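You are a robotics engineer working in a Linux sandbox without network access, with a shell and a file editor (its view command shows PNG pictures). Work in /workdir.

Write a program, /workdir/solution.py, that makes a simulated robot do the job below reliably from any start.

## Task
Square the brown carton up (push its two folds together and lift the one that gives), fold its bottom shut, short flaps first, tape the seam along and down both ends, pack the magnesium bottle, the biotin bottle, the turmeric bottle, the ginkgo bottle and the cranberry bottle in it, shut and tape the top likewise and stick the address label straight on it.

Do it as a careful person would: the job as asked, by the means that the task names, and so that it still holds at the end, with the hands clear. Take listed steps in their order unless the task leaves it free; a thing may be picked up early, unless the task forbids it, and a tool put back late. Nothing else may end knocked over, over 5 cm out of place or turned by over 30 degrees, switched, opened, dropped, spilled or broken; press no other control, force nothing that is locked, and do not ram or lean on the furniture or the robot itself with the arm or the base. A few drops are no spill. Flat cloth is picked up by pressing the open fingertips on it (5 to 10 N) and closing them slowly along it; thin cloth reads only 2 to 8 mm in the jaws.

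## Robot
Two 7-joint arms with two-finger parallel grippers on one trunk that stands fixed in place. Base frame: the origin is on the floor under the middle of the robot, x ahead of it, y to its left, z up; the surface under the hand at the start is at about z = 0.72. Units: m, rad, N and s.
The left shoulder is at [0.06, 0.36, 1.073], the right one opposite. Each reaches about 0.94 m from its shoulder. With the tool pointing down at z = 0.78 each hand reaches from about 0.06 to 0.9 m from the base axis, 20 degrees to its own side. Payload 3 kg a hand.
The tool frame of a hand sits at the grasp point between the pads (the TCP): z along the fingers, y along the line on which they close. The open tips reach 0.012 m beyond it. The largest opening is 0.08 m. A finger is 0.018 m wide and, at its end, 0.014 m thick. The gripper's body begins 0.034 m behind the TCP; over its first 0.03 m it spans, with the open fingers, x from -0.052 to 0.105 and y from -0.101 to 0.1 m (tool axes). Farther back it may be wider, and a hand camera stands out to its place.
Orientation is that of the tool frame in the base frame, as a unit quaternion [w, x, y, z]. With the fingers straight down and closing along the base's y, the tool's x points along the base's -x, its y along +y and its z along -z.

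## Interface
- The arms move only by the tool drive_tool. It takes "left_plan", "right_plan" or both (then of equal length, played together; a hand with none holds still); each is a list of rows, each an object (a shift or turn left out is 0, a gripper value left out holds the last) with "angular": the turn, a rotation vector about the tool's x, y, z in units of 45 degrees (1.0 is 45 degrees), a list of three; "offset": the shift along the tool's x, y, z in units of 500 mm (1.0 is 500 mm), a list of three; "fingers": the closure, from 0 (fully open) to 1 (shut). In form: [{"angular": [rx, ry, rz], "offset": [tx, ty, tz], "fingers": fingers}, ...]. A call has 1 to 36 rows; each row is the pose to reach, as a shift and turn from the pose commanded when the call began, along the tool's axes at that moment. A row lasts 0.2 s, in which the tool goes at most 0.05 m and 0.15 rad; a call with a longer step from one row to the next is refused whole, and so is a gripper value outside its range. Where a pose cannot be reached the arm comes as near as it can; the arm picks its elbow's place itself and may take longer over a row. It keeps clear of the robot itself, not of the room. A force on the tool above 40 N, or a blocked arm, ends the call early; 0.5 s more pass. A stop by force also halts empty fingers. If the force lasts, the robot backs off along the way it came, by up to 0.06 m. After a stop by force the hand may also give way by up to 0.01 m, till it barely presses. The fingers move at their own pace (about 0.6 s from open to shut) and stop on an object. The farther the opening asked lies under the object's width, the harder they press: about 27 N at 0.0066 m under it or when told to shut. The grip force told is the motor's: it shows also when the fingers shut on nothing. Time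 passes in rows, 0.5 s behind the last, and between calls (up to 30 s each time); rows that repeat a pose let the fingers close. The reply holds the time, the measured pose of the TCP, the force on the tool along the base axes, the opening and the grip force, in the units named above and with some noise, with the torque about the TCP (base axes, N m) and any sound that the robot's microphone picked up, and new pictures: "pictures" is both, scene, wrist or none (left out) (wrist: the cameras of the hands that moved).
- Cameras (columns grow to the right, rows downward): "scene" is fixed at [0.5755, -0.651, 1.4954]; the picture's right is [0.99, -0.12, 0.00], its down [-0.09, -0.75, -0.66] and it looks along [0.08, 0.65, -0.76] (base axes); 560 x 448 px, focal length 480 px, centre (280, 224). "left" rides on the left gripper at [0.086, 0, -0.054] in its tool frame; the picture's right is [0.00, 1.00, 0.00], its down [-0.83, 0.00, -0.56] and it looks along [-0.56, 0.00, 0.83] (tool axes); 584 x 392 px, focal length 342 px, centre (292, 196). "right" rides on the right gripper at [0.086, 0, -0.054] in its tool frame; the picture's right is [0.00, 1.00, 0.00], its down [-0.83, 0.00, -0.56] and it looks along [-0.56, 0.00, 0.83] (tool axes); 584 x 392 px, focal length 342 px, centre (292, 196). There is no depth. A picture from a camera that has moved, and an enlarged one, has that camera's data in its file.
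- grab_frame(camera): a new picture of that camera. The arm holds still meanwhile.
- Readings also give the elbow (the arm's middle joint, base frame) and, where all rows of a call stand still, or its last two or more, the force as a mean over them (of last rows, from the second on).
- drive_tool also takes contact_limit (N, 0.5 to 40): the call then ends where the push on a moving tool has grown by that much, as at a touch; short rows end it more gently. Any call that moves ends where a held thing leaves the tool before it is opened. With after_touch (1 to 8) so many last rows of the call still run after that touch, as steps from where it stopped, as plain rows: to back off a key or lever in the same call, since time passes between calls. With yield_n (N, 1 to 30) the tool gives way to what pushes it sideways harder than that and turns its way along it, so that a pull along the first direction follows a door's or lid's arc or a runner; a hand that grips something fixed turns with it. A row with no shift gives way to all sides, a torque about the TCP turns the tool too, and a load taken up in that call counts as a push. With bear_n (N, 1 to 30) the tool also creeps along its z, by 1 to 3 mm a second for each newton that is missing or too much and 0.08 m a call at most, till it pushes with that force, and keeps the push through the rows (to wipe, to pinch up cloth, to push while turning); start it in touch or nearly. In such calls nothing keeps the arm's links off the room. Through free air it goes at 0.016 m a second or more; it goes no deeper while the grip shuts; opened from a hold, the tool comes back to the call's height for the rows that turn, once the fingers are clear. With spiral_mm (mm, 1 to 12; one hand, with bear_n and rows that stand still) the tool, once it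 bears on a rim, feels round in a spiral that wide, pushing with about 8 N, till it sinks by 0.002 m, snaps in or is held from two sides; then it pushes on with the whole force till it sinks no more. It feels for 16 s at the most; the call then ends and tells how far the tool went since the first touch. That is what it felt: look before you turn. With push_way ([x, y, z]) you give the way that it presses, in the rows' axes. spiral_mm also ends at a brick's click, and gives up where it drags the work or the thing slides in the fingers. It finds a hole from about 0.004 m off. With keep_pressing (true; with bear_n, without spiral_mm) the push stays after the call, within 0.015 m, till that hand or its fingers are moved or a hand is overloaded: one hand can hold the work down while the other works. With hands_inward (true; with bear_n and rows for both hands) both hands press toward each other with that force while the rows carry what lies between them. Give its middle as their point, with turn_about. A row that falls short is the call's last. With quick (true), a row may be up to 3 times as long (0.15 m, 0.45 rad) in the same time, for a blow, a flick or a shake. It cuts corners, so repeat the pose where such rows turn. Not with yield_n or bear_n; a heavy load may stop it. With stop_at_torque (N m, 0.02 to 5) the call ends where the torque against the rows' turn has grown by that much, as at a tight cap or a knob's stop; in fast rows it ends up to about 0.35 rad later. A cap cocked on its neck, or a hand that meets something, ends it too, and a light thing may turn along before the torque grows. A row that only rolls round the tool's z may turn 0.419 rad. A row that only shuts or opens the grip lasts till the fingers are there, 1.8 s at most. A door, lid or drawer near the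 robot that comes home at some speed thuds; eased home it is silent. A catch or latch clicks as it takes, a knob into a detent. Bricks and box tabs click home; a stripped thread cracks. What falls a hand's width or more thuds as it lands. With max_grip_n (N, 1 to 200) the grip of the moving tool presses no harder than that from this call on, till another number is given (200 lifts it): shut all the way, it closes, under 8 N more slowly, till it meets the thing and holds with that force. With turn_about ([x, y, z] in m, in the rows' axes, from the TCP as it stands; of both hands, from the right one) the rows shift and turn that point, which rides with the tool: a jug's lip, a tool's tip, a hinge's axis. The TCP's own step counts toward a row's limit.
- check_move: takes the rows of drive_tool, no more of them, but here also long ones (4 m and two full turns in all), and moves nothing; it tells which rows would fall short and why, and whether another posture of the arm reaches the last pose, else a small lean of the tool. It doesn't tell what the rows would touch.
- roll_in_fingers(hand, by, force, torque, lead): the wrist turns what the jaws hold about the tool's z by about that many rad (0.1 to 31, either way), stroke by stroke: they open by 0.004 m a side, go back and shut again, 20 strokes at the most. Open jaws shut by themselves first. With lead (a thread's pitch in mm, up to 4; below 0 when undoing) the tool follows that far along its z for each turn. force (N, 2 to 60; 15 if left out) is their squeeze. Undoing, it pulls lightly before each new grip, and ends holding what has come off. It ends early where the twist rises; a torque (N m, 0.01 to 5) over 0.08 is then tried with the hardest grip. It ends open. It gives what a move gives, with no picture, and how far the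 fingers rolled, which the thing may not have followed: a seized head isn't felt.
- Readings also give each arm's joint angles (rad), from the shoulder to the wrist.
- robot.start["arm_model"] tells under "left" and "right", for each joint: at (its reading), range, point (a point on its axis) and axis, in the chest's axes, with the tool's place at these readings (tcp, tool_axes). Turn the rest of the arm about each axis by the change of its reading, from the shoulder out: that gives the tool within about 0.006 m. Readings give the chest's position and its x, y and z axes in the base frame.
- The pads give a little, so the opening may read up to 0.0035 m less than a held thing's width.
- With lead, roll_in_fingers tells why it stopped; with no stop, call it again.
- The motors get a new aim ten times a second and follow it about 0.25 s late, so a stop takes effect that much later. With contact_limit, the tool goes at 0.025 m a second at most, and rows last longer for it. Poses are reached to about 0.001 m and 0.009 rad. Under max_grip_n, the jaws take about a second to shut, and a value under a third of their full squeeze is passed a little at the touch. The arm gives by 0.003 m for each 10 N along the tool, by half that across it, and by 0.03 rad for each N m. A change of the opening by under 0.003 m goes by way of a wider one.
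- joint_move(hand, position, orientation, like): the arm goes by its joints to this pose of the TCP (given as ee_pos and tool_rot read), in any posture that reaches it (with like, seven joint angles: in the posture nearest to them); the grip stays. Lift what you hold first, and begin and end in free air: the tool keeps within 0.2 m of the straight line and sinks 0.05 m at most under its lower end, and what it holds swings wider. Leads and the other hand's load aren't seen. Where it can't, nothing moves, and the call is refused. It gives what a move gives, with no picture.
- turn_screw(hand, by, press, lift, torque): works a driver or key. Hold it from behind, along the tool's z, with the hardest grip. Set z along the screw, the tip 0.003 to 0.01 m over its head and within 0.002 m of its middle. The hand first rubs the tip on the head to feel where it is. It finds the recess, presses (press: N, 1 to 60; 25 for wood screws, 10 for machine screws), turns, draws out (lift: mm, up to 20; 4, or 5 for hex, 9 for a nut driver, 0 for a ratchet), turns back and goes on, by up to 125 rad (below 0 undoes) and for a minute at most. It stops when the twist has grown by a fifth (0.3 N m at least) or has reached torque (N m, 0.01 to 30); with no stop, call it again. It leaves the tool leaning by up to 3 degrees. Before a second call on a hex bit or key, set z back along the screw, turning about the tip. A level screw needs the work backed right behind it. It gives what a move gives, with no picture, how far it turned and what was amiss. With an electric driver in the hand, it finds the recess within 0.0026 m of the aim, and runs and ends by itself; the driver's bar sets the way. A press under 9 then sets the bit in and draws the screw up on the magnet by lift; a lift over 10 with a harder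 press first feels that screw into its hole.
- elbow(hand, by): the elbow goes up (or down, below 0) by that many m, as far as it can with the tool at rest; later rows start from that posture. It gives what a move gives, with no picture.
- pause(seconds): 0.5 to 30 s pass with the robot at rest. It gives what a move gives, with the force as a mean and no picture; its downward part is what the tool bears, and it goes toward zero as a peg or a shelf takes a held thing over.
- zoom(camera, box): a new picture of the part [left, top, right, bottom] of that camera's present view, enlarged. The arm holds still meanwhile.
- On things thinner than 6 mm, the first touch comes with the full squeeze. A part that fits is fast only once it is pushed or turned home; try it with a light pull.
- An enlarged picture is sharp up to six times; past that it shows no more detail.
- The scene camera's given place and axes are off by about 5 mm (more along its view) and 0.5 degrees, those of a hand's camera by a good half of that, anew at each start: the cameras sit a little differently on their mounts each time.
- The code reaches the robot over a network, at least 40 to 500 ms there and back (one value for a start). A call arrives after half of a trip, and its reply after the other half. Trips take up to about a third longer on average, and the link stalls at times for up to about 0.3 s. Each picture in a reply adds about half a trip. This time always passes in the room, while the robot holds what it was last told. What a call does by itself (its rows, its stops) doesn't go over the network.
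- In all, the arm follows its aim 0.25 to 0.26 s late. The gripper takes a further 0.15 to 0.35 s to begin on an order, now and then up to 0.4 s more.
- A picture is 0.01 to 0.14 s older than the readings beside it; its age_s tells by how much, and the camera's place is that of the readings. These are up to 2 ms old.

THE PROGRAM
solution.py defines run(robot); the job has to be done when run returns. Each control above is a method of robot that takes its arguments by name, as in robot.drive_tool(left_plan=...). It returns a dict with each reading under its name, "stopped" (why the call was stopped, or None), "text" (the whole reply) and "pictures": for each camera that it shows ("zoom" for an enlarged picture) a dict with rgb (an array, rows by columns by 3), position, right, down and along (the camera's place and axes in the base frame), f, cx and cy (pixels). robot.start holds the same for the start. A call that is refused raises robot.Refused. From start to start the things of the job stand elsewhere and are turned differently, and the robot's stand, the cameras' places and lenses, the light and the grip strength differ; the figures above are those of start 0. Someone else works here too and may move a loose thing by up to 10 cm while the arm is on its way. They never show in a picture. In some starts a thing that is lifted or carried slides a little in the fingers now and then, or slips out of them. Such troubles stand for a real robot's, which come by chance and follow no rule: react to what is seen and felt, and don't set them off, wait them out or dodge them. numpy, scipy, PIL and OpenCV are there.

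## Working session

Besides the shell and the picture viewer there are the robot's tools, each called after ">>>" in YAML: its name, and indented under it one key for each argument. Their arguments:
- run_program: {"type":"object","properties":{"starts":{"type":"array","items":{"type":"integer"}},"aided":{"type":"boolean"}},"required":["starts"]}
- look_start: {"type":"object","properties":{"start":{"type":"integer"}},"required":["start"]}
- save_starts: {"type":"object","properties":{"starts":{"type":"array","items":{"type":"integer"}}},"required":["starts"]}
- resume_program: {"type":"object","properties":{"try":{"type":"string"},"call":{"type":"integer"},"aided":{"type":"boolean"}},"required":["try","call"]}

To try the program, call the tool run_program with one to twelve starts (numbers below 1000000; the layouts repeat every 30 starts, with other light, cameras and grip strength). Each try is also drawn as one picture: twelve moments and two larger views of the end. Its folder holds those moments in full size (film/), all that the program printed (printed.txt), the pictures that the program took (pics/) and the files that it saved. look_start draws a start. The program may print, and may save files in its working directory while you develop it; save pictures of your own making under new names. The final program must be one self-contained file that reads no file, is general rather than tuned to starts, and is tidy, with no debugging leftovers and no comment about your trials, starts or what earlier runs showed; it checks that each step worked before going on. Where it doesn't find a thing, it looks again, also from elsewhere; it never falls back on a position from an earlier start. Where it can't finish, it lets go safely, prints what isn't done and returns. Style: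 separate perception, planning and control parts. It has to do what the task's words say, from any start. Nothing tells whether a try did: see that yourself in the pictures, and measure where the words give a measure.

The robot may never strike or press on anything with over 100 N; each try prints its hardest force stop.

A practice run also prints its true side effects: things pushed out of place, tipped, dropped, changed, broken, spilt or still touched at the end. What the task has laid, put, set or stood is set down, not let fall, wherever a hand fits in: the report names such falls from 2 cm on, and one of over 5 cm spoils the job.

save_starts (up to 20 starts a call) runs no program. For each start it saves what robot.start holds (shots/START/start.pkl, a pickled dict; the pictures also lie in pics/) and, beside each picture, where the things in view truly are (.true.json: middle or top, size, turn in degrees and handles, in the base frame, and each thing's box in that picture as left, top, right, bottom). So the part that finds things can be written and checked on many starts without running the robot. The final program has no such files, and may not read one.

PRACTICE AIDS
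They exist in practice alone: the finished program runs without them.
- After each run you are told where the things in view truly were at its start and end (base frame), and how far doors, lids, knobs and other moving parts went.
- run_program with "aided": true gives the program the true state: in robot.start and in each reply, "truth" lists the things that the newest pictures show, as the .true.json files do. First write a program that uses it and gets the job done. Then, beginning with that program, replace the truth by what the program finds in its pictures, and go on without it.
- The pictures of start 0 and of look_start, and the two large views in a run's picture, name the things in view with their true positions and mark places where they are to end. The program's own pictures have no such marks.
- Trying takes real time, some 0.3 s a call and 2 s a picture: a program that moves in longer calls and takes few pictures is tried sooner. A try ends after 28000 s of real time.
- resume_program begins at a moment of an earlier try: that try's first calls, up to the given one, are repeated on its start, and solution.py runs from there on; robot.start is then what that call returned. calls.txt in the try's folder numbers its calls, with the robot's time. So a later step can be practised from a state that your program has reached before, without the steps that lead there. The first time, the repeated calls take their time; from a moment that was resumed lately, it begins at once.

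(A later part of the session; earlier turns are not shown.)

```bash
'''+s[b:]
s=s.replace('''def in_the_way(place):''','''def standing_spot(table_edge, bottles, stance, folded):
    """Where the squared carton stands: across for folding its bottom in, lengthwise for all that follows."""
    nearest = min([place["y"] for place in bottles.values() if place["x"] < table_edge + 0.24], default=1.0)
    y = min(-0.122, nearest - 0.19)
    if stance == UPRIGHT:
        return {"x": table_edge + 0.083, "y": y, "yaw": 0.0}
    return {"x": table_edge + 0.112, "y": y, "yaw": 0.0} if folded else {"x": table_edge + 0.134, "y": y, "yaw": -90.0}


def in_the_way(place):''')
s=s.replace('HIGH = 1.12\n','HIGH, CARRY_HEIGHT, CARTON_FLOOR = 1.12, 0.95, TABLE + 0.0075\n')
s=s.replace('''    midway = carton["yaw"] + wrap(goal["yaw"] - carton["yaw"]) / 2''','''    midway = carton["yaw"] + wrap(goal["yaw"] - carton["yaw"]) / 2''')
open(p,'w').write(s)
p='/workdir/dev/src/40_job.py'; s=open(p).read()
s=s.replace('''        goal = {**self.carton, **self.spot()}
        self.stand_by("right")''','''        goal = {**self.carton, **self.spot()}
        if goal["left"] >= 38 and self.carton["yaw"] < -45:
            goal["yaw"] = -180.0
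        self.stand_by("right")''')
open(p,'w').write(s)
p='/workdir/dev/src/15_perception.py'; s=open(p).read()
s=s.replace('''def track_carton(''','''def bare_table(views):
    """For each place of the map, how much of the table around it is seen to be bare."""
    return scan([(ground_map(views, "grey", TABLE), np.vstack([ring(0.02), ring(0.05)]), 1)])[0]


def track_carton(''')
open(p,'w').write(s)
EOF
cat > dev/hook.py <<'EOF'

# ---- dev hook
import pickle as _pk, os as _os, time as _time, traceback as _tb, json as _json
from PIL import Image as _Im
_L=open('log.txt','w')
def log(*a): print(*a,file=_L,flush=True)
_print=print
def print(*a): _print(*a); log('PRINT',*a)
np.set_printoptions(precision=3,suppress=True,linewidth=200)
class _Rob:
    def __init__(s,r): s._r=r; s.n=0; s.start=r.start; s.Refused=r.Refused; s.truth={}; s.t=0; s.C=open('trace.txt','w')
    def __getattr__(s,k):
        f=getattr(s._r,k)
        def g(**kw):
            fr=[x for x in _tb.extract_stack() if x.name in Job.__dict__]
            where='%s:%d'%(fr[-1].name,fr[-1].lineno) if fr else ''
            try: r=f(**kw)
            except s.Refused as e: log('REFUSED',where,str(e)[:200]); raise
            s.n+=1; s.t=r.get('time_s',s.t)
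            if r.get('truth'): s.truth={t['name']:t for t in r['truth']}
            if 'left_ee_pos' in r:
                ex=[l for l in r['text'].split('\n') if not l.startswith(('left_','right_','time_s','chest','stops so far','left joints','right joints','pictures'))]
                print_=lambda *a:_print(*a,file=s.C,flush=True)
                print_(s.n,'%.0f'%s.t,k[:5],where,*['%s %s F%s g%.4f q%s'%(h[0].upper(),np.round(r[h+'_ee_pos'],4),np.round(r[h+'_wrist_force'],1),r[h+'_finger_gap'],np.round(r[h+'_joint angles'],1)) for h in HANDS if h+'_plan' in kw or kw.get('hand')==h],'|',' '.join(ex)[:260])
                ex=[l for l in ex if 'as much as was asked' not in l and l not in('heard: rip','heard: rip, rip')]
                if ex and k=='drive_tool': log('  TEXT',s.n,where,' '.join(ex)[:260])
            return r
        return g
def _fmt(c): return ' '.join('%s=%s'%(k,v if isinstance(v,str) else '%.3f'%v if k in 'xyz' else '%.0f'%v) for k,v in c.items()) if c else str(c)
_view=Job.view
def _v(s,hand):
    v=_view(s,hand); r=s.arms.robot; _Im.fromarray(v.rgb.astype(np.uint8)).save('v%03d.png'%r.n)
    _pk.dump(dict(told=tuple(v.told),f=v.focal,c=v.centre,hand=hand,grey=v.camera.grey,mount=v.camera.mount,hands={h:tuple(s.arms.pose(h).opened(s.arms.gap(h))) for h in HANDS},truth=r.truth,carton=s.carton,expected=s.expected),open('v%03d.pkl'%r.n,'wb'))
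    return v
Job.view=_v
_tc=track_carton
def track_carton(views,guesses):
    c,sup=_tc(views,guesses); T=_R.truth
    tr=' '.join(sorted('%s=%.0f'%(''.join(w[0] for w in n.split()[2:]),t['now']) for n,t in T.items() if 'now' in t and abs(t['now'])>2.5 and 'carton' in n))
    k=T.get('brown carton'); e=''
    if k and c:
        F=carton_frame(c); d=min((F.point(vec(s*WIDTH/2*cos(c['corner']),s*(WIDTH/2*sin(c['corner'])+CARD/2),0))-k['centre'] for s in (1,-1)),key=np.linalg.norm); e='err %s %.0f'%((d*1000).round(0),wrap(c['yaw']-k['yaw'],90))
    log('  see',_R.n,_fmt(c).replace('stance=',''),'sup %.2f'%sup,e,tr); return c,sup
def _wrap(name,tn):
    f=globals()[name]
    def g(views,*a):
        r=f(views,*a); t=_R.truth.get(tn(*a)); log('  '+name,_R.n,tn(*a),_fmt(r),'err %s'%((vec(r['x'],r['y'])-t['centre'][:2])*1000).round(0) if r and t else t and t['centre'] or ''); return r
    globals()[name]=g
_wrap('find_gun',lambda:'red tape gun'); _wrap('find_bottle',lambda b:b.name+' bottle'); _wrap('find_label',lambda *a:'address label')
_ns=Job.next_step
def _plain(o):
    if isinstance(o,Pose): return ('POSE',)+tuple(o)
    if isinstance(o,Camera): return ('CAM',o.__dict__)
    if isinstance(o,Bottle): return ('BOT',o.name)
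    if isinstance(o,dict): return {k:_plain(v) for k,v in o.items()}
    return o
def _rich(o):
    if isinstance(o,tuple) and o and isinstance(o[0],str):
        if o[0]=='POSE': return Pose(*o[1:])
        if o[0]=='CAM': c=Camera(o[1]['hand']); c.__dict__.update(o[1]); return c
        if o[0]=='BOT': return next(b for b in BOTTLES if b.name==o[1])
    if isinstance(o,dict): return {k:_rich(v) for k,v in o.items()}
    return o
def _n(s):
    st=_ns(s); r=s.arms.robot; nm=st and st.__name__
    log('STEP',nm,'call',r.n,'t=%.0f'%r.t,'wall %.0f'%(_time.time()-_T0))
    _pk.dump({k:_plain(v) for k,v in s.__dict__.items() if k!='arms'},open('state%d.pkl'%r.n,'wb'))
    if nm in _CFG.get('stop',[]) or max(s.tries.values(),default=0)>_CFG.get('maxtries',99) or s.tries.get('trouble',0)>_CFG.get('maxtrouble',99): raise SystemError
    return st
Job.next_step=_n
_ra=Job.roll_along
def _r(s,lid,path,trim,weight):
    out=[]
    for p in path:
        trim=_ra(s,lid,[p],trim,weight); out.append('%.0f'%((s.arms.force('right')-weight)@lid.R@p.normal))
    log('  roll',' '.join(out),(trim*1000).round(1)); return trim
Job.roll_along=_r
_run=run
def run(robot):
    global _R,_T0
    _R=_Rob(robot); _T0=_time.time()
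    if _CFG.get('state'):
        def sv(s):
            s.__dict__.update(_rich(_pk.load(open(_CFG['state'],'rb')))); s.tries={}; _R.n=int(_CFG['state'].split('state')[-1][:-4])
        Job.survey=sv
    try: _run(_R)
    except SystemError: log('STOPPED by dev')
    except Exception: log(_tb.format_exc()[-1500:]); raise
    log('END t=%.0f calls %d wall %.0f'%(_R.t,_R.n,_time.time()-_T0))
EOF
cat > mk.sh <<'EOF'
#!/bin/bash
# mk.sh final | mk.sh "{cfg}"
cd /workdir
if [ "$1" = final ]; then cat dev/src/*.py > solution.py
else (cat dev/src/*.py; echo "_CFG=${1:-dict()}"; cat dev/hook.py; [ -n "$2" ] && cat $2) > solution.py; fi
python3 -m pyflakes solution.py 2>/dev/null | head; python3 -m py_compile solution.py; wc -l solution.py
EOF
chmod +x mk.sh; ./mk.sh "dict(maxtries=2,maxtrouble=0)"; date
```

```text
1741 solution.py
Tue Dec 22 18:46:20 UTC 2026
```

>>> run_program:
  starts: [18]
  aided: true

```text
start 18: the program crashed; ended at 11 s after 8 calls; force stops 0; side effects: none; picture: runs/056_start18/film.png
truly, at the start (base frame, m): brown carton middle [0.735, -0.06, 0.722], turned -90.0 degrees; magnesium bottle middle [0.625, 0.125, 0.764], turned -80.0 degrees; brown carton inside top [0.685, -0.06, 0.798], turned -90.0 degrees; biotin bottle middle [0.655, 0.21, 0.758], turned -105.0 degrees; turmeric bottle middle [0.715, 0.125, 0.763], turned -65.0 degrees; ginkgo bottle middle [0.755, 0.21, 0.761], turned -90.0 degrees; cranberry bottle middle [0.805, 0.125, 0.762], turned -98.0 degrees; address label middle [0.93, 0.165, 0.795], turned -90.0 degrees; brown carton back bottom flap middle [0.641, -0.21, 0.731], turned to 0.0 degrees (shut 90.0, open 0.0); brown carton front bottom flap middle [0.641, -0.06, 0.722], turned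 to 0.0 degrees (shut 90.0, open 0.0); brown carton left bottom flap middle [0.645, -0.03, 0.728], turned to 0.0 degrees (shut 90.0, open 0.0); brown carton back wall middle [0.735, -0.21, 0.731], turned to 178.0 degrees (shut 90.0, open 0.0); brown carton right wall middle [0.735, -0.24, 0.724], turned to 2.0 degrees (shut 90.0, open 0.0); brown carton left wall middle [0.735, -0.03, 0.728], turned to 2.0 degrees (shut 90.0, open 0.0); display hook middle [0.721, 0.363, 0.755], turned -90.0 degrees; stand post middle [0.815, 0.375, 0.809], turned -90.0 degrees
truly, at the end (base frame, m): brown carton middle [0.735, -0.06, 0.722], turned -90.0 degrees; magnesium bottle middle [0.625, 0.125, 0.764], turned -80.0 degrees; brown carton inside top [0.685, -0.06, 0.798], turned -90.0 degrees; biotin bottle middle [0.655, 0.21, 0.758], turned -105.0 degrees; turmeric bottle middle [0.715, 0.125, 0.763], turned -65.0 degrees; ginkgo bottle middle [0.755, 0.21, 0.761], turned -90.0 degrees; cranberry bottle middle [0.805, 0.125, 0.762], turned -98.0 degrees; address label middle [0.93, 0.165, 0.795], turned -90.0 degrees; stand post middle [0.815, 0.375, 0.809], turned -90.0 degrees; display hook middle [0.721, 0.363, 0.755], turned -90.0 degrees; stand post middle [0.815, 0.455, 0.809], turned -90.0 degrees; display hook middle [0.721, 0.415, 0.755], turned -90.0 degrees; display hook middle [0.721, 0.467, 0.755], turned -90.0 degrees; red tape gun middle [0.779, -0.428, 0.749], turned 10.0 degrees; parts holder middle [0.755, 0.415, 0.742], turned -90.0 degrees; brown carton right wall middle [0.735, -0.24, 0.724], turned to 2.0 degrees (shut 90.0, open 0.0)
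truly, parts that move: brown carton back bottom flap turns from 90 (shut) to 0 (open) degrees: 0 at the start, 0 to 0 on the way, 0 at the end; brown carton front bottom flap turns from 90 (shut) to 0 (open) degrees: 0 at the start, 0 to 0 on the way, 0 at the end; brown carton left bottom flap turns from 90 (shut) to 0 (open) degrees: 0 at the start, 0 to 0 on the way, 0 at the end; brown carton back wall turns from 90 (shut) to 0 (open) degrees: 178 at the start, 178 to 178 on the way, 178 at the end; brown carton right wall turns from 90 (shut) to 0 (open) degrees: 2 at the start, 2 to 2 on the way, 2 at the end; brown carton left wall turns from 90 (shut) to 0 (open) degrees: 2 at the start, 2 to 2 on the way, 2 at the end; brown carton left top flap turns from 90 (shut) to 0 (open) degrees: 0 at the start, 0 to 0 on the way, 0 at the end; brown carton right bottom flap turns from 90 (shut) to 0 (open) degrees: -0 at the start, -0 to -0 on the way, -0 at the end
Traceback (most recent call last):
  File "solution.py", line 1738, in run
    try: _run(_R)
         ~~~~^^^^
  File "solution.py", line 1646, in run
    job.run()
    ~~~~~~~^^
  File "solution.py", line 1053, in run
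    self.survey()
    ~~~~~~~~~~~^^
  File "solution.py", line 1139, in survey
    self.label = find_label(left, LABEL_ON_FEEDER, np.arange(-60, 61, 4))
                 ~~~~~~~~~~^^^^^^^^^^^^^^^^^^^^^^^^^^^^^^^^^^^^^^^^^^^^^^
  File "solution.py", line 1699, in g
    r=f(views,*a); t=_R.truth.get(tn(*a)); log('  '+name,_R.n,tn(*a),_fmt(r),'err %s'%((vec(r['x'],r['y'])-t['centre'][:2])*1000).round(0) if r and t else t and t['centre'] or ''); return r
                                           ~~~^^^^^^^^^^^^^^^^^^^^^^^^^^^^^^^^^^^^^^^^^^^^^^^^^^^^^^^^^^^^^^^^^^^^^^^^^^^^^^^^^^^^^^^^^^^^^^^^^^^^^^^^^^^^^^^^^^^^^^^^^^^^^^^^^^^^^
  File "solution.py", line 1658, in log
    def log(*a): print(*a,file=_L,flush=True)
                 ~~~~~^^^^^^^^^^^^^^^^^^^^^^^
TypeError: print() got an unexpected keyword argument 'file'

During handling of the above exception, another exception occurred:

Traceback (most recent call last):
  File "solution.py", line 1740, in run
    except Exception: log(_tb.format_exc()[-1500:]); raise
                      ~~~^^^^^^^^^^^^^^^^^^^^^^^^^^
  File "solution.py", line 1658, in log
    def log(*a): print(*a,file=_L,flush=True)
                 ~~~~~^^^^^^^^^^^^^^^^^^^^^^^
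TypeError: print() got an unexpected keyword argument 'file'
```

```bash
cd /workdir; cut -c1-230 $(ls -d runs/* | tail -1)/log.txt
```

```text
(no output)
```

```bash
cd /workdir; cat mk.sh; wc -l dev/src/*.py dev/hook.py; cat dev/hook.py
```

```text
#!/bin/bash
# mk.sh final | mk.sh "{cfg}"
cd /workdir
if [ "$1" = final ]; then cat dev/src/*.py > solution.py
else (cat dev/src/*.py; echo "_CFG=${1:-dict()}"; cat dev/hook.py; [ -n "$2" ] && cat $2) > solution.py; fi
python3 -m pyflakes solution.py 2>/dev/null | head; python3 -m py_compile solution.py; wc -l solution.py
  106 dev/src/00_base.py
  102 dev/src/10_things.py
  356 dev/src/15_perception.py
  343 dev/src/20_planning.py
  122 dev/src/30_control.py
  622 dev/src/40_job.py
   89 dev/hook.py
 1740 total

# ---- dev hook
import pickle as _pk, os as _os, time as _time, traceback as _tb, json as _json
from PIL import Image as _Im
_L=open('log.txt','w')
def log(*a): print(*a,file=_L,flush=True)
_print=print
def print(*a): _print(*a); log('PRINT',*a)
np.set_printoptions(precision=3,suppress=True,linewidth=200)
class _Rob:
    def __init__(s,r): s._r=r; s.n=0; s.start=r.start; s.Refused=r.Refused; s.truth={}; s.t=0; s.C=open('trace.txt','w')
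    def __getattr__(s,k):
        f=getattr(s._r,k)
        def g(**kw):
            fr=[x for x in _tb.extract_stack() if x.name in Job.__dict__]
            where='%s:%d'%(fr[-1].name,fr[-1].lineno) if fr else ''
            try: r=f(**kw)
            except s.Refused as e: log('REFUSED',where,str(e)[:200]); raise
            s.n+=1; s.t=r.get('time_s',s.t)
            if r.get('truth'): s.truth={t['name']:t for t in r['truth']}
            if 'left_ee_pos' in r:
                ex=[l for l in r['text'].split('\n') if not l.startswith(('left_','right_','time_s','chest','stops so far','left joints','right joints','pictures'))]
                print_=lambda *a:_print(*a,file=s.C,flush=True)
                print_(s.n,'%.0f'%s.t,k[:5],where,*['%s %s F%s g%.4f q%s'%(h[0].upper(),np.round(r[h+'_ee_pos'],4),np.round(r[h+'_wrist_force'],1),r[h+'_finger_gap'],np.round(r[h+'_joint angles'],1)) for h in HANDS if h+'_plan' in kw or kw.get('hand')==h],'|',' '.join(ex)[:260])
                ex=[l for l in ex if 'as much as was asked' not in l and l not in('heard: rip','heard: rip, rip')]
                if ex and k=='drive_tool': log('  TEXT',s.n,where,' '.join(ex)[:260])
            return r
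        return g
def _fmt(c): return ' '.join('%s=%s'%(k,v if isinstance(v,str) else '%.3f'%v if k in 'xyz' else '%.0f'%v) for k,v in c.items()) if c else str(c)
_view=Job.view
def _v(s,hand):
    v=_view(s,hand); r=s.arms.robot; _Im.fromarray(v.rgb.astype(np.uint8)).save('v%03d.png'%r.n)
    _pk.dump(dict(told=tuple(v.told),f=v.focal,c=v.centre,hand=hand,grey=v.camera.grey,mount=v.camera.mount,hands={h:tuple(s.arms.pose(h).opened(s.arms.gap(h))) for h in HANDS},truth=r.truth,carton=s.carton,expected=s.expected),open('v%03d.pkl'%r.n,'wb'))
    return v
Job.view=_v
_tc=track_carton
def track_carton(views,guesses):
    c,sup=_tc(views,guesses); T=_R.truth
    tr=' '.join(sorted('%s=%.0f'%(''.join(w[0] for w in n.split()[2:]),t['now']) for n,t in T.items() if 'now' in t and abs(t['now'])>2.5 and 'carton' in n))
    k=T.get('brown carton'); e=''
    if k and c:
        F=carton_frame(c); d=min((F.point(vec(s*WIDTH/2*cos(c['corner']),s*(WIDTH/2*sin(c['corner'])+CARD/2),0))-k['centre'] for s in (1,-1)),key=np.linalg.norm); e='err %s %.0f'%((d*1000).round(0),wrap(c['yaw']-k['yaw'],90))
    log('  see',_R.n,_fmt(c).replace('stance=',''),'sup %.2f'%sup,e,tr); return c,sup
def _wrap(name,tn):
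    f=globals()[name]
    def g(views,*a):
        r=f(views,*a); t=_R.truth.get(tn(*a)); log('  '+name,_R.n,tn(*a),_fmt(r),'err %s'%((vec(r['x'],r['y'])-t['centre'][:2])*1000).round(0) if r and t else t and t['centre'] or ''); return r
    globals()[name]=g
_wrap('find_gun',lambda:'red tape gun'); _wrap('find_bottle',lambda b:b.name+' bottle'); _wrap('find_label',lambda *a:'address label')
_ns=Job.next_step
def _plain(o):
    if isinstance(o,Pose): return ('POSE',)+tuple(o)
    if isinstance(o,Camera): return ('CAM',o.__dict__)
    if isinstance(o,Bottle): return ('BOT',o.name)
    if isinstance(o,dict): return {k:_plain(v) for k,v in o.items()}
    return o
def _rich(o):
    if isinstance(o,tuple) and o and isinstance(o[0],str):
        if o[0]=='POSE': return Pose(*o[1:])
        if o[0]=='CAM': c=Camera(o[1]['hand']); c.__dict__.update(o[1]); return c
        if o[0]=='BOT': return next(b for b in BOTTLES if b.name==o[1])
    if isinstance(o,dict): return {k:_rich(v) for k,v in o.items()}
    return o
def _n(s):
    st=_ns(s); r=s.arms.robot; nm=st and st.__name__
    log('STEP',nm,'call',r.n,'t=%.0f'%r.t,'wall %.0f'%(_time.time()-_T0))
    _pk.dump({k:_plain(v) for k,v in s.__dict__.items() if k!='arms'},open('state%d.pkl'%r.n,'wb'))
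    if nm in _CFG.get('stop',[]) or max(s.tries.values(),default=0)>_CFG.get('maxtries',99) or s.tries.get('trouble',0)>_CFG.get('maxtrouble',99): raise SystemError
    return st
Job.next_step=_n
_ra=Job.roll_along
def _r(s,lid,path,trim,weight):
    out=[]
    for p in path:
        trim=_ra(s,lid,[p],trim,weight); out.append('%.0f'%((s.arms.force('right')-weight)@lid.R@p.normal))
    log('  roll',' '.join(out),(trim*1000).round(1)); return trim
Job.roll_along=_r
_run=run
def run(robot):
    global _R,_T0
    _R=_Rob(robot); _T0=_time.time()
    if _CFG.get('state'):
        def sv(s):
            s.__dict__.update(_rich(_pk.load(open(_CFG['state'],'rb')))); s.tries={}; _R.n=int(_CFG['state'].split('state')[-1][:-4])
        Job.survey=sv
    try: _run(_R)
    except SystemError: log('STOPPED by dev')
    except Exception: log(_tb.format_exc()[-1500:]); raise
    log('END t=%.0f calls %d wall %.0f'%(_R.t,_R.n,_time.time()-_T0))
```

```bash
cd /workdir; cat dev/src/00_base.py dev/src/10_things.py
```

```text
"""Set up a flat carton, tape its bottom, pack five bottles, tape its top and label it.

The parts: geometry, the things of the job, perception (pictures to places), planning (places to
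paths of the hands), control (paths to calls of the robot) and the job, which runs and checks each step.
Lengths are in metres and angles in degrees; places are in the base frame unless said otherwise.
"""
from dataclasses import dataclass, replace
from typing import NamedTuple, Optional

import cv2
import numpy as np
from scipy.spatial.transform import Rotation

# ======================================================================================== geometry

X, Y, Z = np.eye(3)
HANDS = ("left", "right")
SIDE = {"left": 1, "right": -1}


def vec(*values):
    return np.array(values, float)


def unit(v):
    return np.asarray(v, float) / np.linalg.norm(v)


def cos(degrees):
    return np.cos(np.radians(degrees))


def sin(degrees):
    return np.sin(np.radians(degrees))


def wrap(degrees, period=360):
    """The same angle, brought as near to zero as its period allows."""
    return (degrees + period / 2) % period - period / 2


def turn(axis, degrees):
    return Rotation.from_rotvec(unit(axis) * np.radians(degrees)).as_matrix()


def rotation_between(start, end):
    """The rotation vector (rad, in the axes of start) that leads from one orientation to another."""
    return Rotation.from_matrix(start.T @ end).as_rotvec()


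def axes(z, x):
    """The orientation with this z axis and its x axis as near to x as can be."""
    z = unit(z)
    x = unit(x - z * (x @ z))
    return np.column_stack([x, np.cross(z, x), z])


class Pose(NamedTuple):
    """A frame; for a hand also the opening of its fingers (None leaves them as they are)."""
    p: np.ndarray
    R: np.ndarray
    gap: Optional[float] = None

    def moved(self, shift):
        return self._replace(p=self.p + shift)

    def opened(self, gap):
        return self._replace(gap=gap)

    def at_height(self, z):
        return self._replace(p=vec(self.p[0], self.p[1], z))

    def point(self, local):
        return self.p + np.asarray(local) @ self.R.T

    def local(self, point):
        return (np.asarray(point) - self.p) @ self.R

    def inverse(self):
        return Pose(-self.p @ self.R, self.R.T)

    def __matmul__(self, other):
        return Pose(self.point(other.p), self.R @ other.R, other.gap)


def level(x, y, z, yaw):
    return Pose(vec(x, y, z), turn(Z, yaw))


def box(corner, a, b, c):
    """The eight corners of the box spanned by three edges."""
    return np.array([corner + i * a + j * b + k * c for i in (0, 1) for j in (0, 1) for k in (0, 1)])


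def block(xs, ys, zs):
    return np.array([(x, y, z) for x in xs for y in ys for z in zs], float)


def drum(x, y, radius, low, high, sides=24):
    """The corners of an upright prism that stands for a cylinder."""
    angles = np.arange(sides) * 360 / sides
    return np.array([(x + radius * cos(a), y + radius * sin(a), z) for z in (low, high) for a in angles])


DOWN = axes(-Z, -X)

# =========================================================================== the things of the job
# A shape is a list of convex solids, each given by its corners; a state is a dict of named numbers.

TABLE = 0.72
LENGTH, WIDTH, WALL, FLAP, CARD = 0.21, 0.15, 0.111, 0.0757, 0.0034
SIDE_WALL, END_WALL = (WIDTH + CARD) / 2, (LENGTH + CARD) / 2
SHORT_DROP, SLOT = 0.004, 0.0035
FLAPS = ("right", "far", "left", "near")
LYING, UPSIDE_DOWN, ON_END, UPRIGHT = "lying", "upside down", "on end", "upright"


def new_carton(stance, x, y, yaw, corner=90.0, **flaps):
    """The state of the carton. Its flaps are those of the end being worked on: 0 is open, 90 shut."""
    return {"stance": stance, "x": x, "y": y, "yaw": yaw, "corner": corner, **dict.fromkeys(FLAPS, 0.0), **flaps}


def place_of(thing, z=TABLE):
    return level(thing["x"], thing["y"], z, thing.get("yaw", 0.0))


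def carton_frame(carton):
    """The middle of the walls: x along the long ones, z toward the flaps being worked on."""
    corner = carton["corner"]
    if carton["stance"] == LYING:
        local = Pose(vec(0, -WIDTH / 2 * cos(corner), CARD + WIDTH / 2 * sin(corner)), axes(-X, -Y))
    elif carton["stance"] == ON_END:
        local = Pose((LENGTH / 2 + CARD) * Z, axes(-X, Z) @ turn(Z, 90 - corner))
    else:
        local = Pose((WALL / 2 + (FLAP if carton["stance"] == UPSIDE_DOWN else CARD / 2)) * Z, np.eye(3))
    return place_of(carton) @ local


def rim_frame(carton):
    """The middle of the hinges of the long flaps."""
    return carton_frame(carton) @ Pose(WALL / 2 * Z, np.eye(3))


def carton_shape(carton):
    across = WIDTH * vec(cos(carton["corner"]), sin(carton["corner"]), 0)
    start = -(LENGTH * X + across) / 2
    other_end = 0.0 if carton["stance"] in (LYING, UPSIDE_DOWN) else 90.0
    panels = []
    for name, edge in zip(FLAPS, (LENGTH * X, across, -LENGTH * X, -across)):
        along = unit(edge)
        out = vec(along[1], -along[0], 0)
        panels.append(box(start - WALL / 2 * Z, edge, CARD * out, WALL * Z))
        for up, angle in ((Z, carton[name]), (-Z, other_end)):
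            hinge = start + SLOT * along + CARD / 2 * out + (WALL / 2 - SHORT_DROP * (name in ("far", "near"))) * up
            face = CARD * (out * cos(angle) + up * sin(angle))
            panels.append(box(hinge - face / 2, edge - 2 * SLOT * along, face, FLAP * (up * cos(angle) - out * sin(angle))))
        start = start + edge
    return list(carton_frame(carton).point(panels))


class Bottle(NamedTuple):
    name: str
    width: float
    height: float
    cap_width: float
    cap_colour: str
    band_colour: str

    def shape(self, state):
        x, y, top = state["x"], state["y"], TABLE + self.height
        return [drum(x, y, self.cap_width / 2, top - 0.015, top), drum(x, y, self.width / 2 - 0.0006, TABLE + 0.002, top - 0.026)]


BOTTLES = (Bottle("magnesium", 0.048, 0.088, 0.040, "pale", "blue"),
           Bottle("biotin", 0.042, 0.076, 0.034, "pale", "pink"),
           Bottle("turmeric", 0.048, 0.086, 0.040, "black", "card"),
           Bottle("ginkgo", 0.045, 0.082, 0.0375, "green", "green"),
           Bottle("cranberry", 0.045, 0.084, 0.0375, "red", "red"))

# The tape gun lies on its side, x from the handle toward the roller.
GUN_HANDLE = block((-0.153, -0.024), (-0.027, -0.007), (0.014, 0.044))
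GUN_ROLL, GUN_ROLL_RADIUS, GUN_HUB_RADIUS, GUN_HUB_TOP = vec(0.035, 0.010), 0.055, 0.037, 0.056


def gun_shape(gun):
    """The red parts of the tape gun."""
    hub = drum(*GUN_ROLL, GUN_HUB_RADIUS, GUN_HUB_TOP - 0.002, GUN_HUB_TOP)
    return [place_of(gun).point(part) for part in (GUN_HANDLE, hub)]


# The label's x runs along it, away from the end that stands out over the feeder's peel bar.
LABEL_LENGTH, LABEL_WIDTH, LABEL_ON_FEEDER = 0.114, 0.076, TABLE + 0.075


def label_shape(label):
    sheet = block((-LABEL_LENGTH / 2, LABEL_LENGTH / 2), (-LABEL_WIDTH / 2, LABEL_WIDTH / 2), (0,))
    return [place_of(label, label["z"]).point(sheet)]


def hand_shape(pose):
    """The fingers and the body of a gripper."""
    parts = [block((-0.032, 0.032), (-0.102, 0.102), (-0.11, -0.036))]
    for side in (1, -1):
        pad = side * (pose.gap / 2 + vec(-0.002, 0.018))
        root = side * (pose.gap / 2 + vec(0.0, 0.05))
        parts.append(np.vstack([block((-0.011, 0.011), pad, (0.014,)), block((-0.016, 0.016), root, (-0.036,))]))
    return [pose.point(part) for part in parts]
```

```bash
cd /workdir; cat dev/src/15_perception.py
```

```text
# ====================================================================================== perception

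CELL = 0.004
MAP_X, MAP_Y = np.arange(0.40, 1.08, CELL), np.arange(-0.70, 0.44, CELL)


def ramp(value, zero, one):
    return np.clip((value - zero) / (one - zero), 0, 1)


# How well a pixel fits a colour, from log(red/green), log(green/blue) and log brightness against the table.
COLOURS = {
    "card": lambda a, b, v: ramp(a + b, .15, .33) * ramp(a + b, 1.35, 1.05) * ramp(b - .5 * a, -.02, .06) * ramp(a, 0, .06),
    "tape": lambda a, b, v: ramp(a, .12, .22) * ramp(b - 1.45 * a, .0, .12) * ramp(b, .35, .55),
    "red": lambda a, b, v: ramp(a - 1.3 * np.abs(b), .1, .35),
    "green": lambda a, b, v: ramp(-a, .05, .18) * ramp(b, 0, .12),
    "blue": lambda a, b, v: ramp(-a - b, .12, .3) * ramp(-b, .06, .15),
    "pink": lambda a, b, v: ramp(a, .06, .18) * ramp(-b, .01, .08) * ramp(a, .8, .55),
    "grey": lambda a, b, v: ramp(np.hypot(a, b), .18, .1),
    "pale": lambda a, b, v: ramp(np.hypot(a, b), .18, .1) * ramp(v, -1.2, .3),
    "white": lambda a, b, v: ramp(np.hypot(a, b), .3, .18) * ramp(v, -.1, .3),
    "black": lambda a, b, v: ramp(np.hypot(a, b), .22, .12) * ramp(v, -.5, -.9),
}


class Camera:
    """What has been learnt about a hand camera: the table's grey in it, and how it sits on its mount."""
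    MOUNT = {"tx": .003, "ty": .003, "tz": .003, "rx": .3, "ry": .3, "rz": .3}

    def __init__(self, hand):
        self.hand = hand
        self.grey = None
        self.mount = {hand + name: 0.0 for name in self.MOUNT}

    def offset(self, trial):
        values = [trial.get(name, value) for name, value in self.mount.items()]
        return Pose(vec(*values[:3]), Rotation.from_rotvec(values[3:], degrees=True).as_matrix())


class View:
    """A picture with its camera's place; what the grippers hide is left out."""

    def __init__(self, picture, camera, hands):
        self.camera = camera
        self.told = Pose(np.array(picture["position"]), np.column_stack([picture[k] for k in ("right", "down", "along")]))
        self.focal, self.centre = picture["f"], vec(picture["cx"], picture["cy"]) - 0.5
        self.rgb = picture["rgb"].astype(np.float32)
        self.size = self.rgb.shape[:2]
        self.log = np.log(cv2.GaussianBlur(self.rgb, (0, 0), 0.8) + 4)
        self.maps = {}
        parts = [part for hand, pose in hands.items() for part in hand_shape(pose)[hand == camera.hand:]]
        self.clear = 1.0 - self.silhouette(parts)
        if camera.grey is None:
            camera.grey = self._table_grey()

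    def _table_grey(self):
        pixels = self.log[self.clear > 0][::7]
        pixels = pixels[pixels[:, 1] > np.percentile(pixels[:, 1], 35)]
        tint = np.zeros(2)
        for reach in (0.25, 0.12, 0.06):
            chroma = -np.diff(pixels, axis=1)
            near = np.linalg.norm(chroma - tint, axis=1) < reach
            tint = np.median(chroma[near], axis=0)
        return np.median(pixels[near, 1]) + vec(tint[0], 0, -tint[1])

    def colour(self, name):
        if name not in self.maps:
            r, g, b = np.moveaxis(self.log - self.camera.grey, 2, 0)
            self.maps[name] = COLOURS[name](r - g, g - b, (r + g + b) / 3).astype(np.float32)
        return self.maps[name]

    def project(self, points, trial=None):
        local = (self.told @ self.camera.offset(trial or {})).local(points)
        return self.centre + self.focal * local[..., :2] / np.maximum(local[..., 2:], 0.005)

    def silhouette(self, shape, shrink=1):
        mask = np.zeros((self.size[0] // shrink, self.size[1] // shrink), np.uint8)
        pixels = ((self.project(np.vstack(shape)) + 0.5) / shrink - 0.5) * 16
        for corners in np.split(pixels.astype(np.int32), np.cumsum([len(solid) for solid in shape])[:-1]):
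            cv2.fillConvexPoly(mask, cv2.convexHull(corners), 1, cv2.LINE_8, 4)
        return mask.astype(np.float32)

    @staticmethod
    def read(image, pixels):
        """The image's values at a table of pixels; zero beyond its border."""
        pixels = np.asarray(pixels, np.float32)
        return cv2.remap(image, pixels[..., 0], pixels[..., 1], cv2.INTER_LINEAR)

    def outline(self, shape, spacing=4):
        """Points on the shape's silhouette, as weights of its corners, and the outward normals there."""
        corners = self.project(np.vstack(shape))
        weights, normals, first = [], [], 0
        for solid in shape:
            hull = first + cv2.convexHull(corners[first:first + len(solid)].astype(np.float32), returnPoints=False)[:, 0]
            first += len(solid)
            for i, j in zip(hull, np.roll(hull, -1)):
                edge = corners[j] - corners[i]
                count = min(int(np.linalg.norm(edge) / spacing + 0.7), 200)
                for t in (np.arange(count) + 0.5) / max(count, 1):
                    weights.append(np.zeros(len(corners)))
                    weights[-1][[i, j]] = 1 - t, t
                    normals.append(unit((edge[1], -edge[0])))
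        weights, normals = np.reshape(weights, (-1, len(corners))), np.reshape(normals, (-1, 2))
        if not len(weights):
            return weights, normals
        probes = (weights @ corners)[:, None] + normals[:, None] * vec(-5, 1.5, 5)[:, None]
        keep = (self.read(self.clear, probes).min(1) > 0.99) & (self.read(self.silhouette(shape), probes)[:, 1:].max(1) < 0.6)
        return weights[keep], normals[keep]

    def edges(self, pixels, normals, colour, reach):
        """How far along each normal the thing's edge lies, and whether one was found."""
        def profile(image, offsets):
            return self.read(image, pixels[:, None] + normals[:, None] * offsets[..., None])

        offsets = np.arange(-reach - 3, reach + 4.0)
        values = profile(self.colour(colour), offsets)[..., None] if colour else 2.5 * profile(self.log, offsets)
        inside = (values[:, :-6] + values[:, 1:-5] + values[:, 2:-4]) / 3
        outside = (values[:, 4:-2] + values[:, 5:-1] + values[:, 6:]) / 3
        contrast = (inside - outside)[..., 0] if colour else np.linalg.norm(inside - outside, axis=2)
        best = np.argmax(contrast * (1 - 0.5 * (offsets[3:-3] / reach) ** 2), axis=1)
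        rough = offsets[3:-3][best]
        rgb = profile(self.rgb, rough[:, None] + np.arange(-2.75, 3, 0.5))
        inner, outer = rgb[:, :2].mean(1, keepdims=True), rgb[:, -2:].mean(1, keepdims=True)
        share = ((rgb - outer) * (inner - outer)).sum(2) / (((inner - outer) ** 2).sum(2) + 1e-6)
        return rough - 3 + 0.5 * np.clip(share, 0, 1).sum(1), contrast[np.arange(len(best)), best] > 0.35


def fit(shape_of, guess, spread, views, colour, reaches=(10, 6, 4, 3, 3)):
    """Adjust the numbers named in spread, which tells how unsure each is, till the outline lies on the edges seen.

    Gives the state and the share of its outline that the pictures bear out.
    """
    names, sigma = list(spread), vec(*spread.values())
    state, support = dict(guess), 0.0
    for reach in reaches:
        shape = shape_of(state)
        trials = [state] + [{**state, name: state[name] + 0.01 * spread[name]} for name in names]
        corners = [np.vstack(shape_of(trial)) for trial in trials]
        normal, pull = np.eye(len(names)), vec(*(guess[name] - state[name] for name in names)) / sigma
        seen = agreed = 0
        for view in views:
            weights, normals = view.outline(shape)
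            if not len(weights):
                continue
            pixels = np.array([view.project(weights @ points, trial) for points, trial in zip(corners, trials)])
            misfit, found = view.edges(pixels[0], normals, colour, reach)
            slope = ((pixels[1:] - pixels[0]) * normals).sum(2) / 0.01
            trust = 0.25 * found / (1 + (misfit / (0.35 * reach)) ** 2) ** 2
            normal += (slope * trust) @ slope.T
            pull += (slope * trust) @ misfit
            seen += len(weights)
            agreed += np.sum(found & (np.abs(misfit) < 2))
        for name, change in zip(names, np.linalg.solve(normal, pull) * sigma):
            state[name] += change
        support = agreed / max(seen, 20)
    return state, support


def climb(shape_of, guess, steps, views, colour):
    """Adjust the numbers named in steps, coarsely, till the silhouette covers most of the colour and little else."""
    gains = [cv2.resize((view.colour(colour) - 0.5) * view.clear, None, fx=0.25, fy=0.25, interpolation=cv2.INTER_AREA)
             for view in views]

    def score(state):
        shape = shape_of(state)
        return (sum(np.sum(view.silhouette(shape, 4) * gain) for view, gain in zip(views, gains))
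                - 3 * sum(abs(state[name] - guess[name]) / step for name, step in steps.items()))

    state, best = guess, score(guess)
    for scale in (1, 0.5, 0.25):
        for _ in range(12):
            trials = [{**state, name: state[name] + k * scale * step} for name, step in steps.items() for k in (-2, -1, 1, 2)]
            scores = [score(trial) for trial in trials]
            if max(scores) <= best:
                break
            state, best = trials[int(np.argmax(scores))], max(scores)
    return state


def ground_map(views, colour, z, nearer=0.0):
    """How well the pictures show this colour at each place of the level plane at height z; 0.25 where unseen.

    With nearer, each place is looked at so much closer to the camera, on the face of what may stand there.
    """
    places = np.dstack([*np.meshgrid(MAP_X, MAP_Y, indexing="ij"), np.full((len(MAP_X), len(MAP_Y)), z)])
    total, count = 0.0025, 0.01
    for view in views:
        toward = (view.told.p - places) * (X + Y)
        pixels = view.project(places + nearer * toward / (np.linalg.norm(toward, axis=2, keepdims=True) + 1e-6))
        total = total + view.read(view.colour(colour) * view.clear, pixels)
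        count = count + view.read(view.clear, pixels)
    return total / count


def patch(xs, ys, step=0.008):
    """Points that fill a rectangle."""
    return np.array([(x, y) for x in np.linspace(*xs, int(np.ptp(xs) / step) + 1)
                     for y in np.linspace(*ys, int(np.ptp(ys) / step) + 1)])


def ring(radius, centre=(0, 0), count=12):
    return drum(*centre, radius, 0, 0, count)[:count, :2]


def scan(layers, yaws=(0,)):
    """For each place and turn, how well a pattern fits; a layer is a ground map, points of the pattern and a weight."""
    margin = int(0.32 / CELL)
    scores = np.zeros((len(yaws), len(MAP_X), len(MAP_Y)), np.float32)
    for ground, points, weight in layers:
        padded = np.pad(ground.astype(np.float32), margin) * weight / len(points)
        for score, yaw in zip(scores, yaws):
            for i, j in np.rint(points @ turn(Z, yaw)[:2, :2].T / CELL).astype(int) + margin:
                score += padded[i:i + len(MAP_X), j:j + len(MAP_Y)]
    return scores


def best_place(scores, yaws=(0,)):
    k, i, j = np.unravel_index(np.argmax(scores), scores.shape)
    return {"x": MAP_X[i], "y": MAP_Y[j], "yaw": float(yaws[k])}, scores[k, i, j]


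PLACE = {"x": 0.02, "y": 0.02, "yaw": 5.0}


def find_flat_carton(views):
    card, yaws = ground_map(views, "card", TABLE + 0.008), np.arange(-60, 61, 4)
    around = np.vstack([patch((x, x), (-0.25, 0.1), 0.02) for x in (-0.145, 0.145)]
                       + [patch((-0.12, 0.12), (y, y), 0.02) for y in (-0.27, 0.12)])
    place, _ = best_place(scan([(card, patch((-0.12, 0.12), (-0.245, 0.095), 0.024), 1), (card, around, -0.7)], yaws), yaws)
    carton, support = fit(carton_shape, new_carton(LYING, **place, corner=2.0), PLACE, views, "card")
    return carton if support > 0.5 else None


def calibrate(cameras, carton, views):
    """Learn how the cameras sit on their mounts from the flat carton, seen with the hands turned different ways."""
    state, spread = {**carton, "lift": 0.0}, {**PLACE, "lift": 0.003}
    for hand, camera in cameras.items():
        state.update(camera.mount)
        spread.update({hand + name: sigma for name, sigma in Camera.MOUNT.items()})
    state, _ = fit(lambda trial: [panel + trial["lift"] * Z for panel in carton_shape(trial)],
                   state, spread, views, "card", (8, 6, 4, 3, 3, 3))
    for camera in cameras.values():
        camera.mount = {name: state[name] for name in camera.mount}
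    return {name: state[name] for name in carton}


def find_gun(views):
    hub, handle = (ground_map(views, "red", TABLE + z) for z in (GUN_HUB_TOP, 0.04))
    yaws = np.arange(-180, 180, 5)
    layers = [(hub, np.vstack([ring(0.012, GUN_ROLL, 4), ring(0.03, GUN_ROLL)]), 0.5), (hub, ring(0.046, GUN_ROLL), -0.3),
              (handle, patch((-0.15, -0.035), (-0.018, -0.018)), 0.5)]
    place, score = best_place(scan(layers, yaws), yaws)
    gun, support = fit(gun_shape, place, PLACE, views, "red")
    return gun if score > 0.55 and support > 0.5 else None


def find_label(views, z, yaws):
    white, grey = ground_map(views, "white", z), ground_map(views, "grey", z)
    half_x, half_y = LABEL_LENGTH / 2, LABEL_WIDTH / 2

    def border(grow):
        xs, ys = (-half_x - grow, half_x + grow), (-half_y - grow, half_y + grow)
        return np.vstack([patch(xs, (y, y)) for y in ys] + [patch((x, x), ys) for x in xs])

    layers = [(white, border(-0.004), 0.7), (grey, border(-0.02), 0.3), (white, border(0.005), -0.8)]
    place, score = best_place(scan(layers, yaws), yaws)
    label, support = fit(label_shape, {**place, "z": z}, PLACE, views, "white", (6, 4, 3, 3))
    return label if score > 0.5 and support > 0.5 else None


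def snap(shape_of, state, views):
    """The place nearby at which the shape's outline meets the clearest edges, and how clear they are."""
    shape, shifts = shape_of(state), patch((-0.014, 0.014), (-0.014, 0.014), 0.002) @ np.eye(2, 3)
    contrasts = [np.zeros((len(shifts), 5))]
    for view in views:
        weights, normals = view.outline(shape)
        if len(weights):
            pixels = view.project(weights @ np.vstack(shape) + shifts[:, None])
            step = view.read(view.log, pixels + 1.5 * normals) - view.read(view.log, pixels - 1.5 * normals)
            contrasts.append(np.tanh(np.linalg.norm(step, axis=2) / 0.25))
    clarity = np.hstack(contrasts).mean(1)
    dx, dy, _ = shifts[np.argmax(clarity)]
    return {**state, "x": state["x"] + dx, "y": state["y"] + dy}, clarity.max()


def find_bottle(views, bottle):
    """Colours tell where the bottle may stand; its outline tells at which of these places it does."""
    radius = bottle.cap_width / 2
    top = ground_map(views, bottle.cap_colour, TABLE + bottle.height)
    cap = scan([(top, np.vstack([ring(0.3 * radius, count=4), ring(0.7 * radius)]), 1)])[0]
    alone = ramp(scan([(top, ring(1.5 * radius), 1)])[0], 2.0, 0.0)
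    band = scan([(ground_map(views, bottle.band_colour, TABLE + z, bottle.width / 2), ring(0.007, count=4), 1 / 3)
                 for z in (0.017, 0.027, 0.037)])[0]
    hopes, found = cap * alone * band, []
    for _ in range(5):
        place, _ = best_place(hopes[None])
        hopes[np.ix_(np.abs(MAP_X - place["x"]) < 0.025, np.abs(MAP_Y - place["y"]) < 0.025)] = 0
        place, clarity = snap(bottle.shape, place, views)
        cell = np.argmin(np.abs(MAP_X - place["x"])), np.argmin(np.abs(MAP_Y - place["y"]))
        found.append((clarity * ramp(cap[cell], 0.25, 0.55) * ramp(band[cell], 0.03, 0.3), place))
    score, place = max(found, key=lambda entry: entry[0])
    state, support = fit(bottle.shape, place, {"x": 0.005, "y": 0.005}, views, None, (4, 3))
    return state if score > 0.35 and support > 0.5 else None


def find_table_edge(views):
    """The x of the table's front edge, from pictures taken above the table."""
    pale = ground_map(views, "pale", TABLE)[:, np.abs(MAP_Y) < 0.4]
    rise = pale[3:] + pale[2:-1] - pale[1:-2] - pale[:-3]
    return MAP_X[1 + np.argmax(np.clip(rise, -0.3, 0.3).mean(1))] + CELL / 2


def bare_table(views):
    """For each place of the map, how much of the table around it is seen to be bare."""
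    return scan([(ground_map(views, "grey", TABLE), np.vstack([ring(0.02), ring(0.05)]), 1)])[0]


def track_carton(views, guesses):
    """The carton's state, sought from each of the guesses in turn, and how well the pictures bear it out."""
    best, best_support = None, 0.0
    for guess in guesses:
        steps, spread = {"x": 0.016, "y": 0.016, "yaw": 6.0}, {**PLACE, "corner": 4.0}
        if guess["stance"] == LYING:
            steps["corner"] = 8.0
        elif guess["stance"] != ON_END:
            steps.update(dict.fromkeys(FLAPS, 16.0))
            spread.update(dict.fromkeys(FLAPS, 6.0))
        state, support = fit(carton_shape, climb(carton_shape, guess, steps, views, "card"), spread, views, "card")
        if support > best_support:
            best, best_support = state, support
        if support > 0.8:
            break
    return best, best_support


def share_of(views, colour, points, facing):
    """The share of these points of a surface that show the colour, in the view that shows it best."""
    shares = [0.0]
    for view in views:
        pixels = view.project(points)[None]
        seen = view.read(view.clear, pixels) > 0.99
        if unit(view.told.p - points.mean(0)) @ facing > 0.12 and seen.mean() > 0.5:
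            shares.append(np.mean(view.read(view.colour(colour), pixels)[seen] > 0.4))
    return max(shares)


def bare_parts_of_seam(views, carton):
    """Which of the seam and its two ends show no tape."""
    rim = rim_frame(carton)
    parts = {"along the seam": (np.insert(patch((-0.1, 0.1), (-0.01, 0.01), 0.01), 2, CARD / 2, axis=1), Z)}
    for name, end in (("down the far end", 1), ("down the near end", -1)):
        wall = np.insert(patch((-0.01, 0.01), (-0.034, -0.01), 0.005), 0, end * (END_WALL + CARD / 2), axis=1)
        parts[name] = (wall, end * X)
    return [name for name, (points, facing) in parts.items()
            if share_of(views, "tape", rim.point(points), rim.R @ facing) < 0.8]
```

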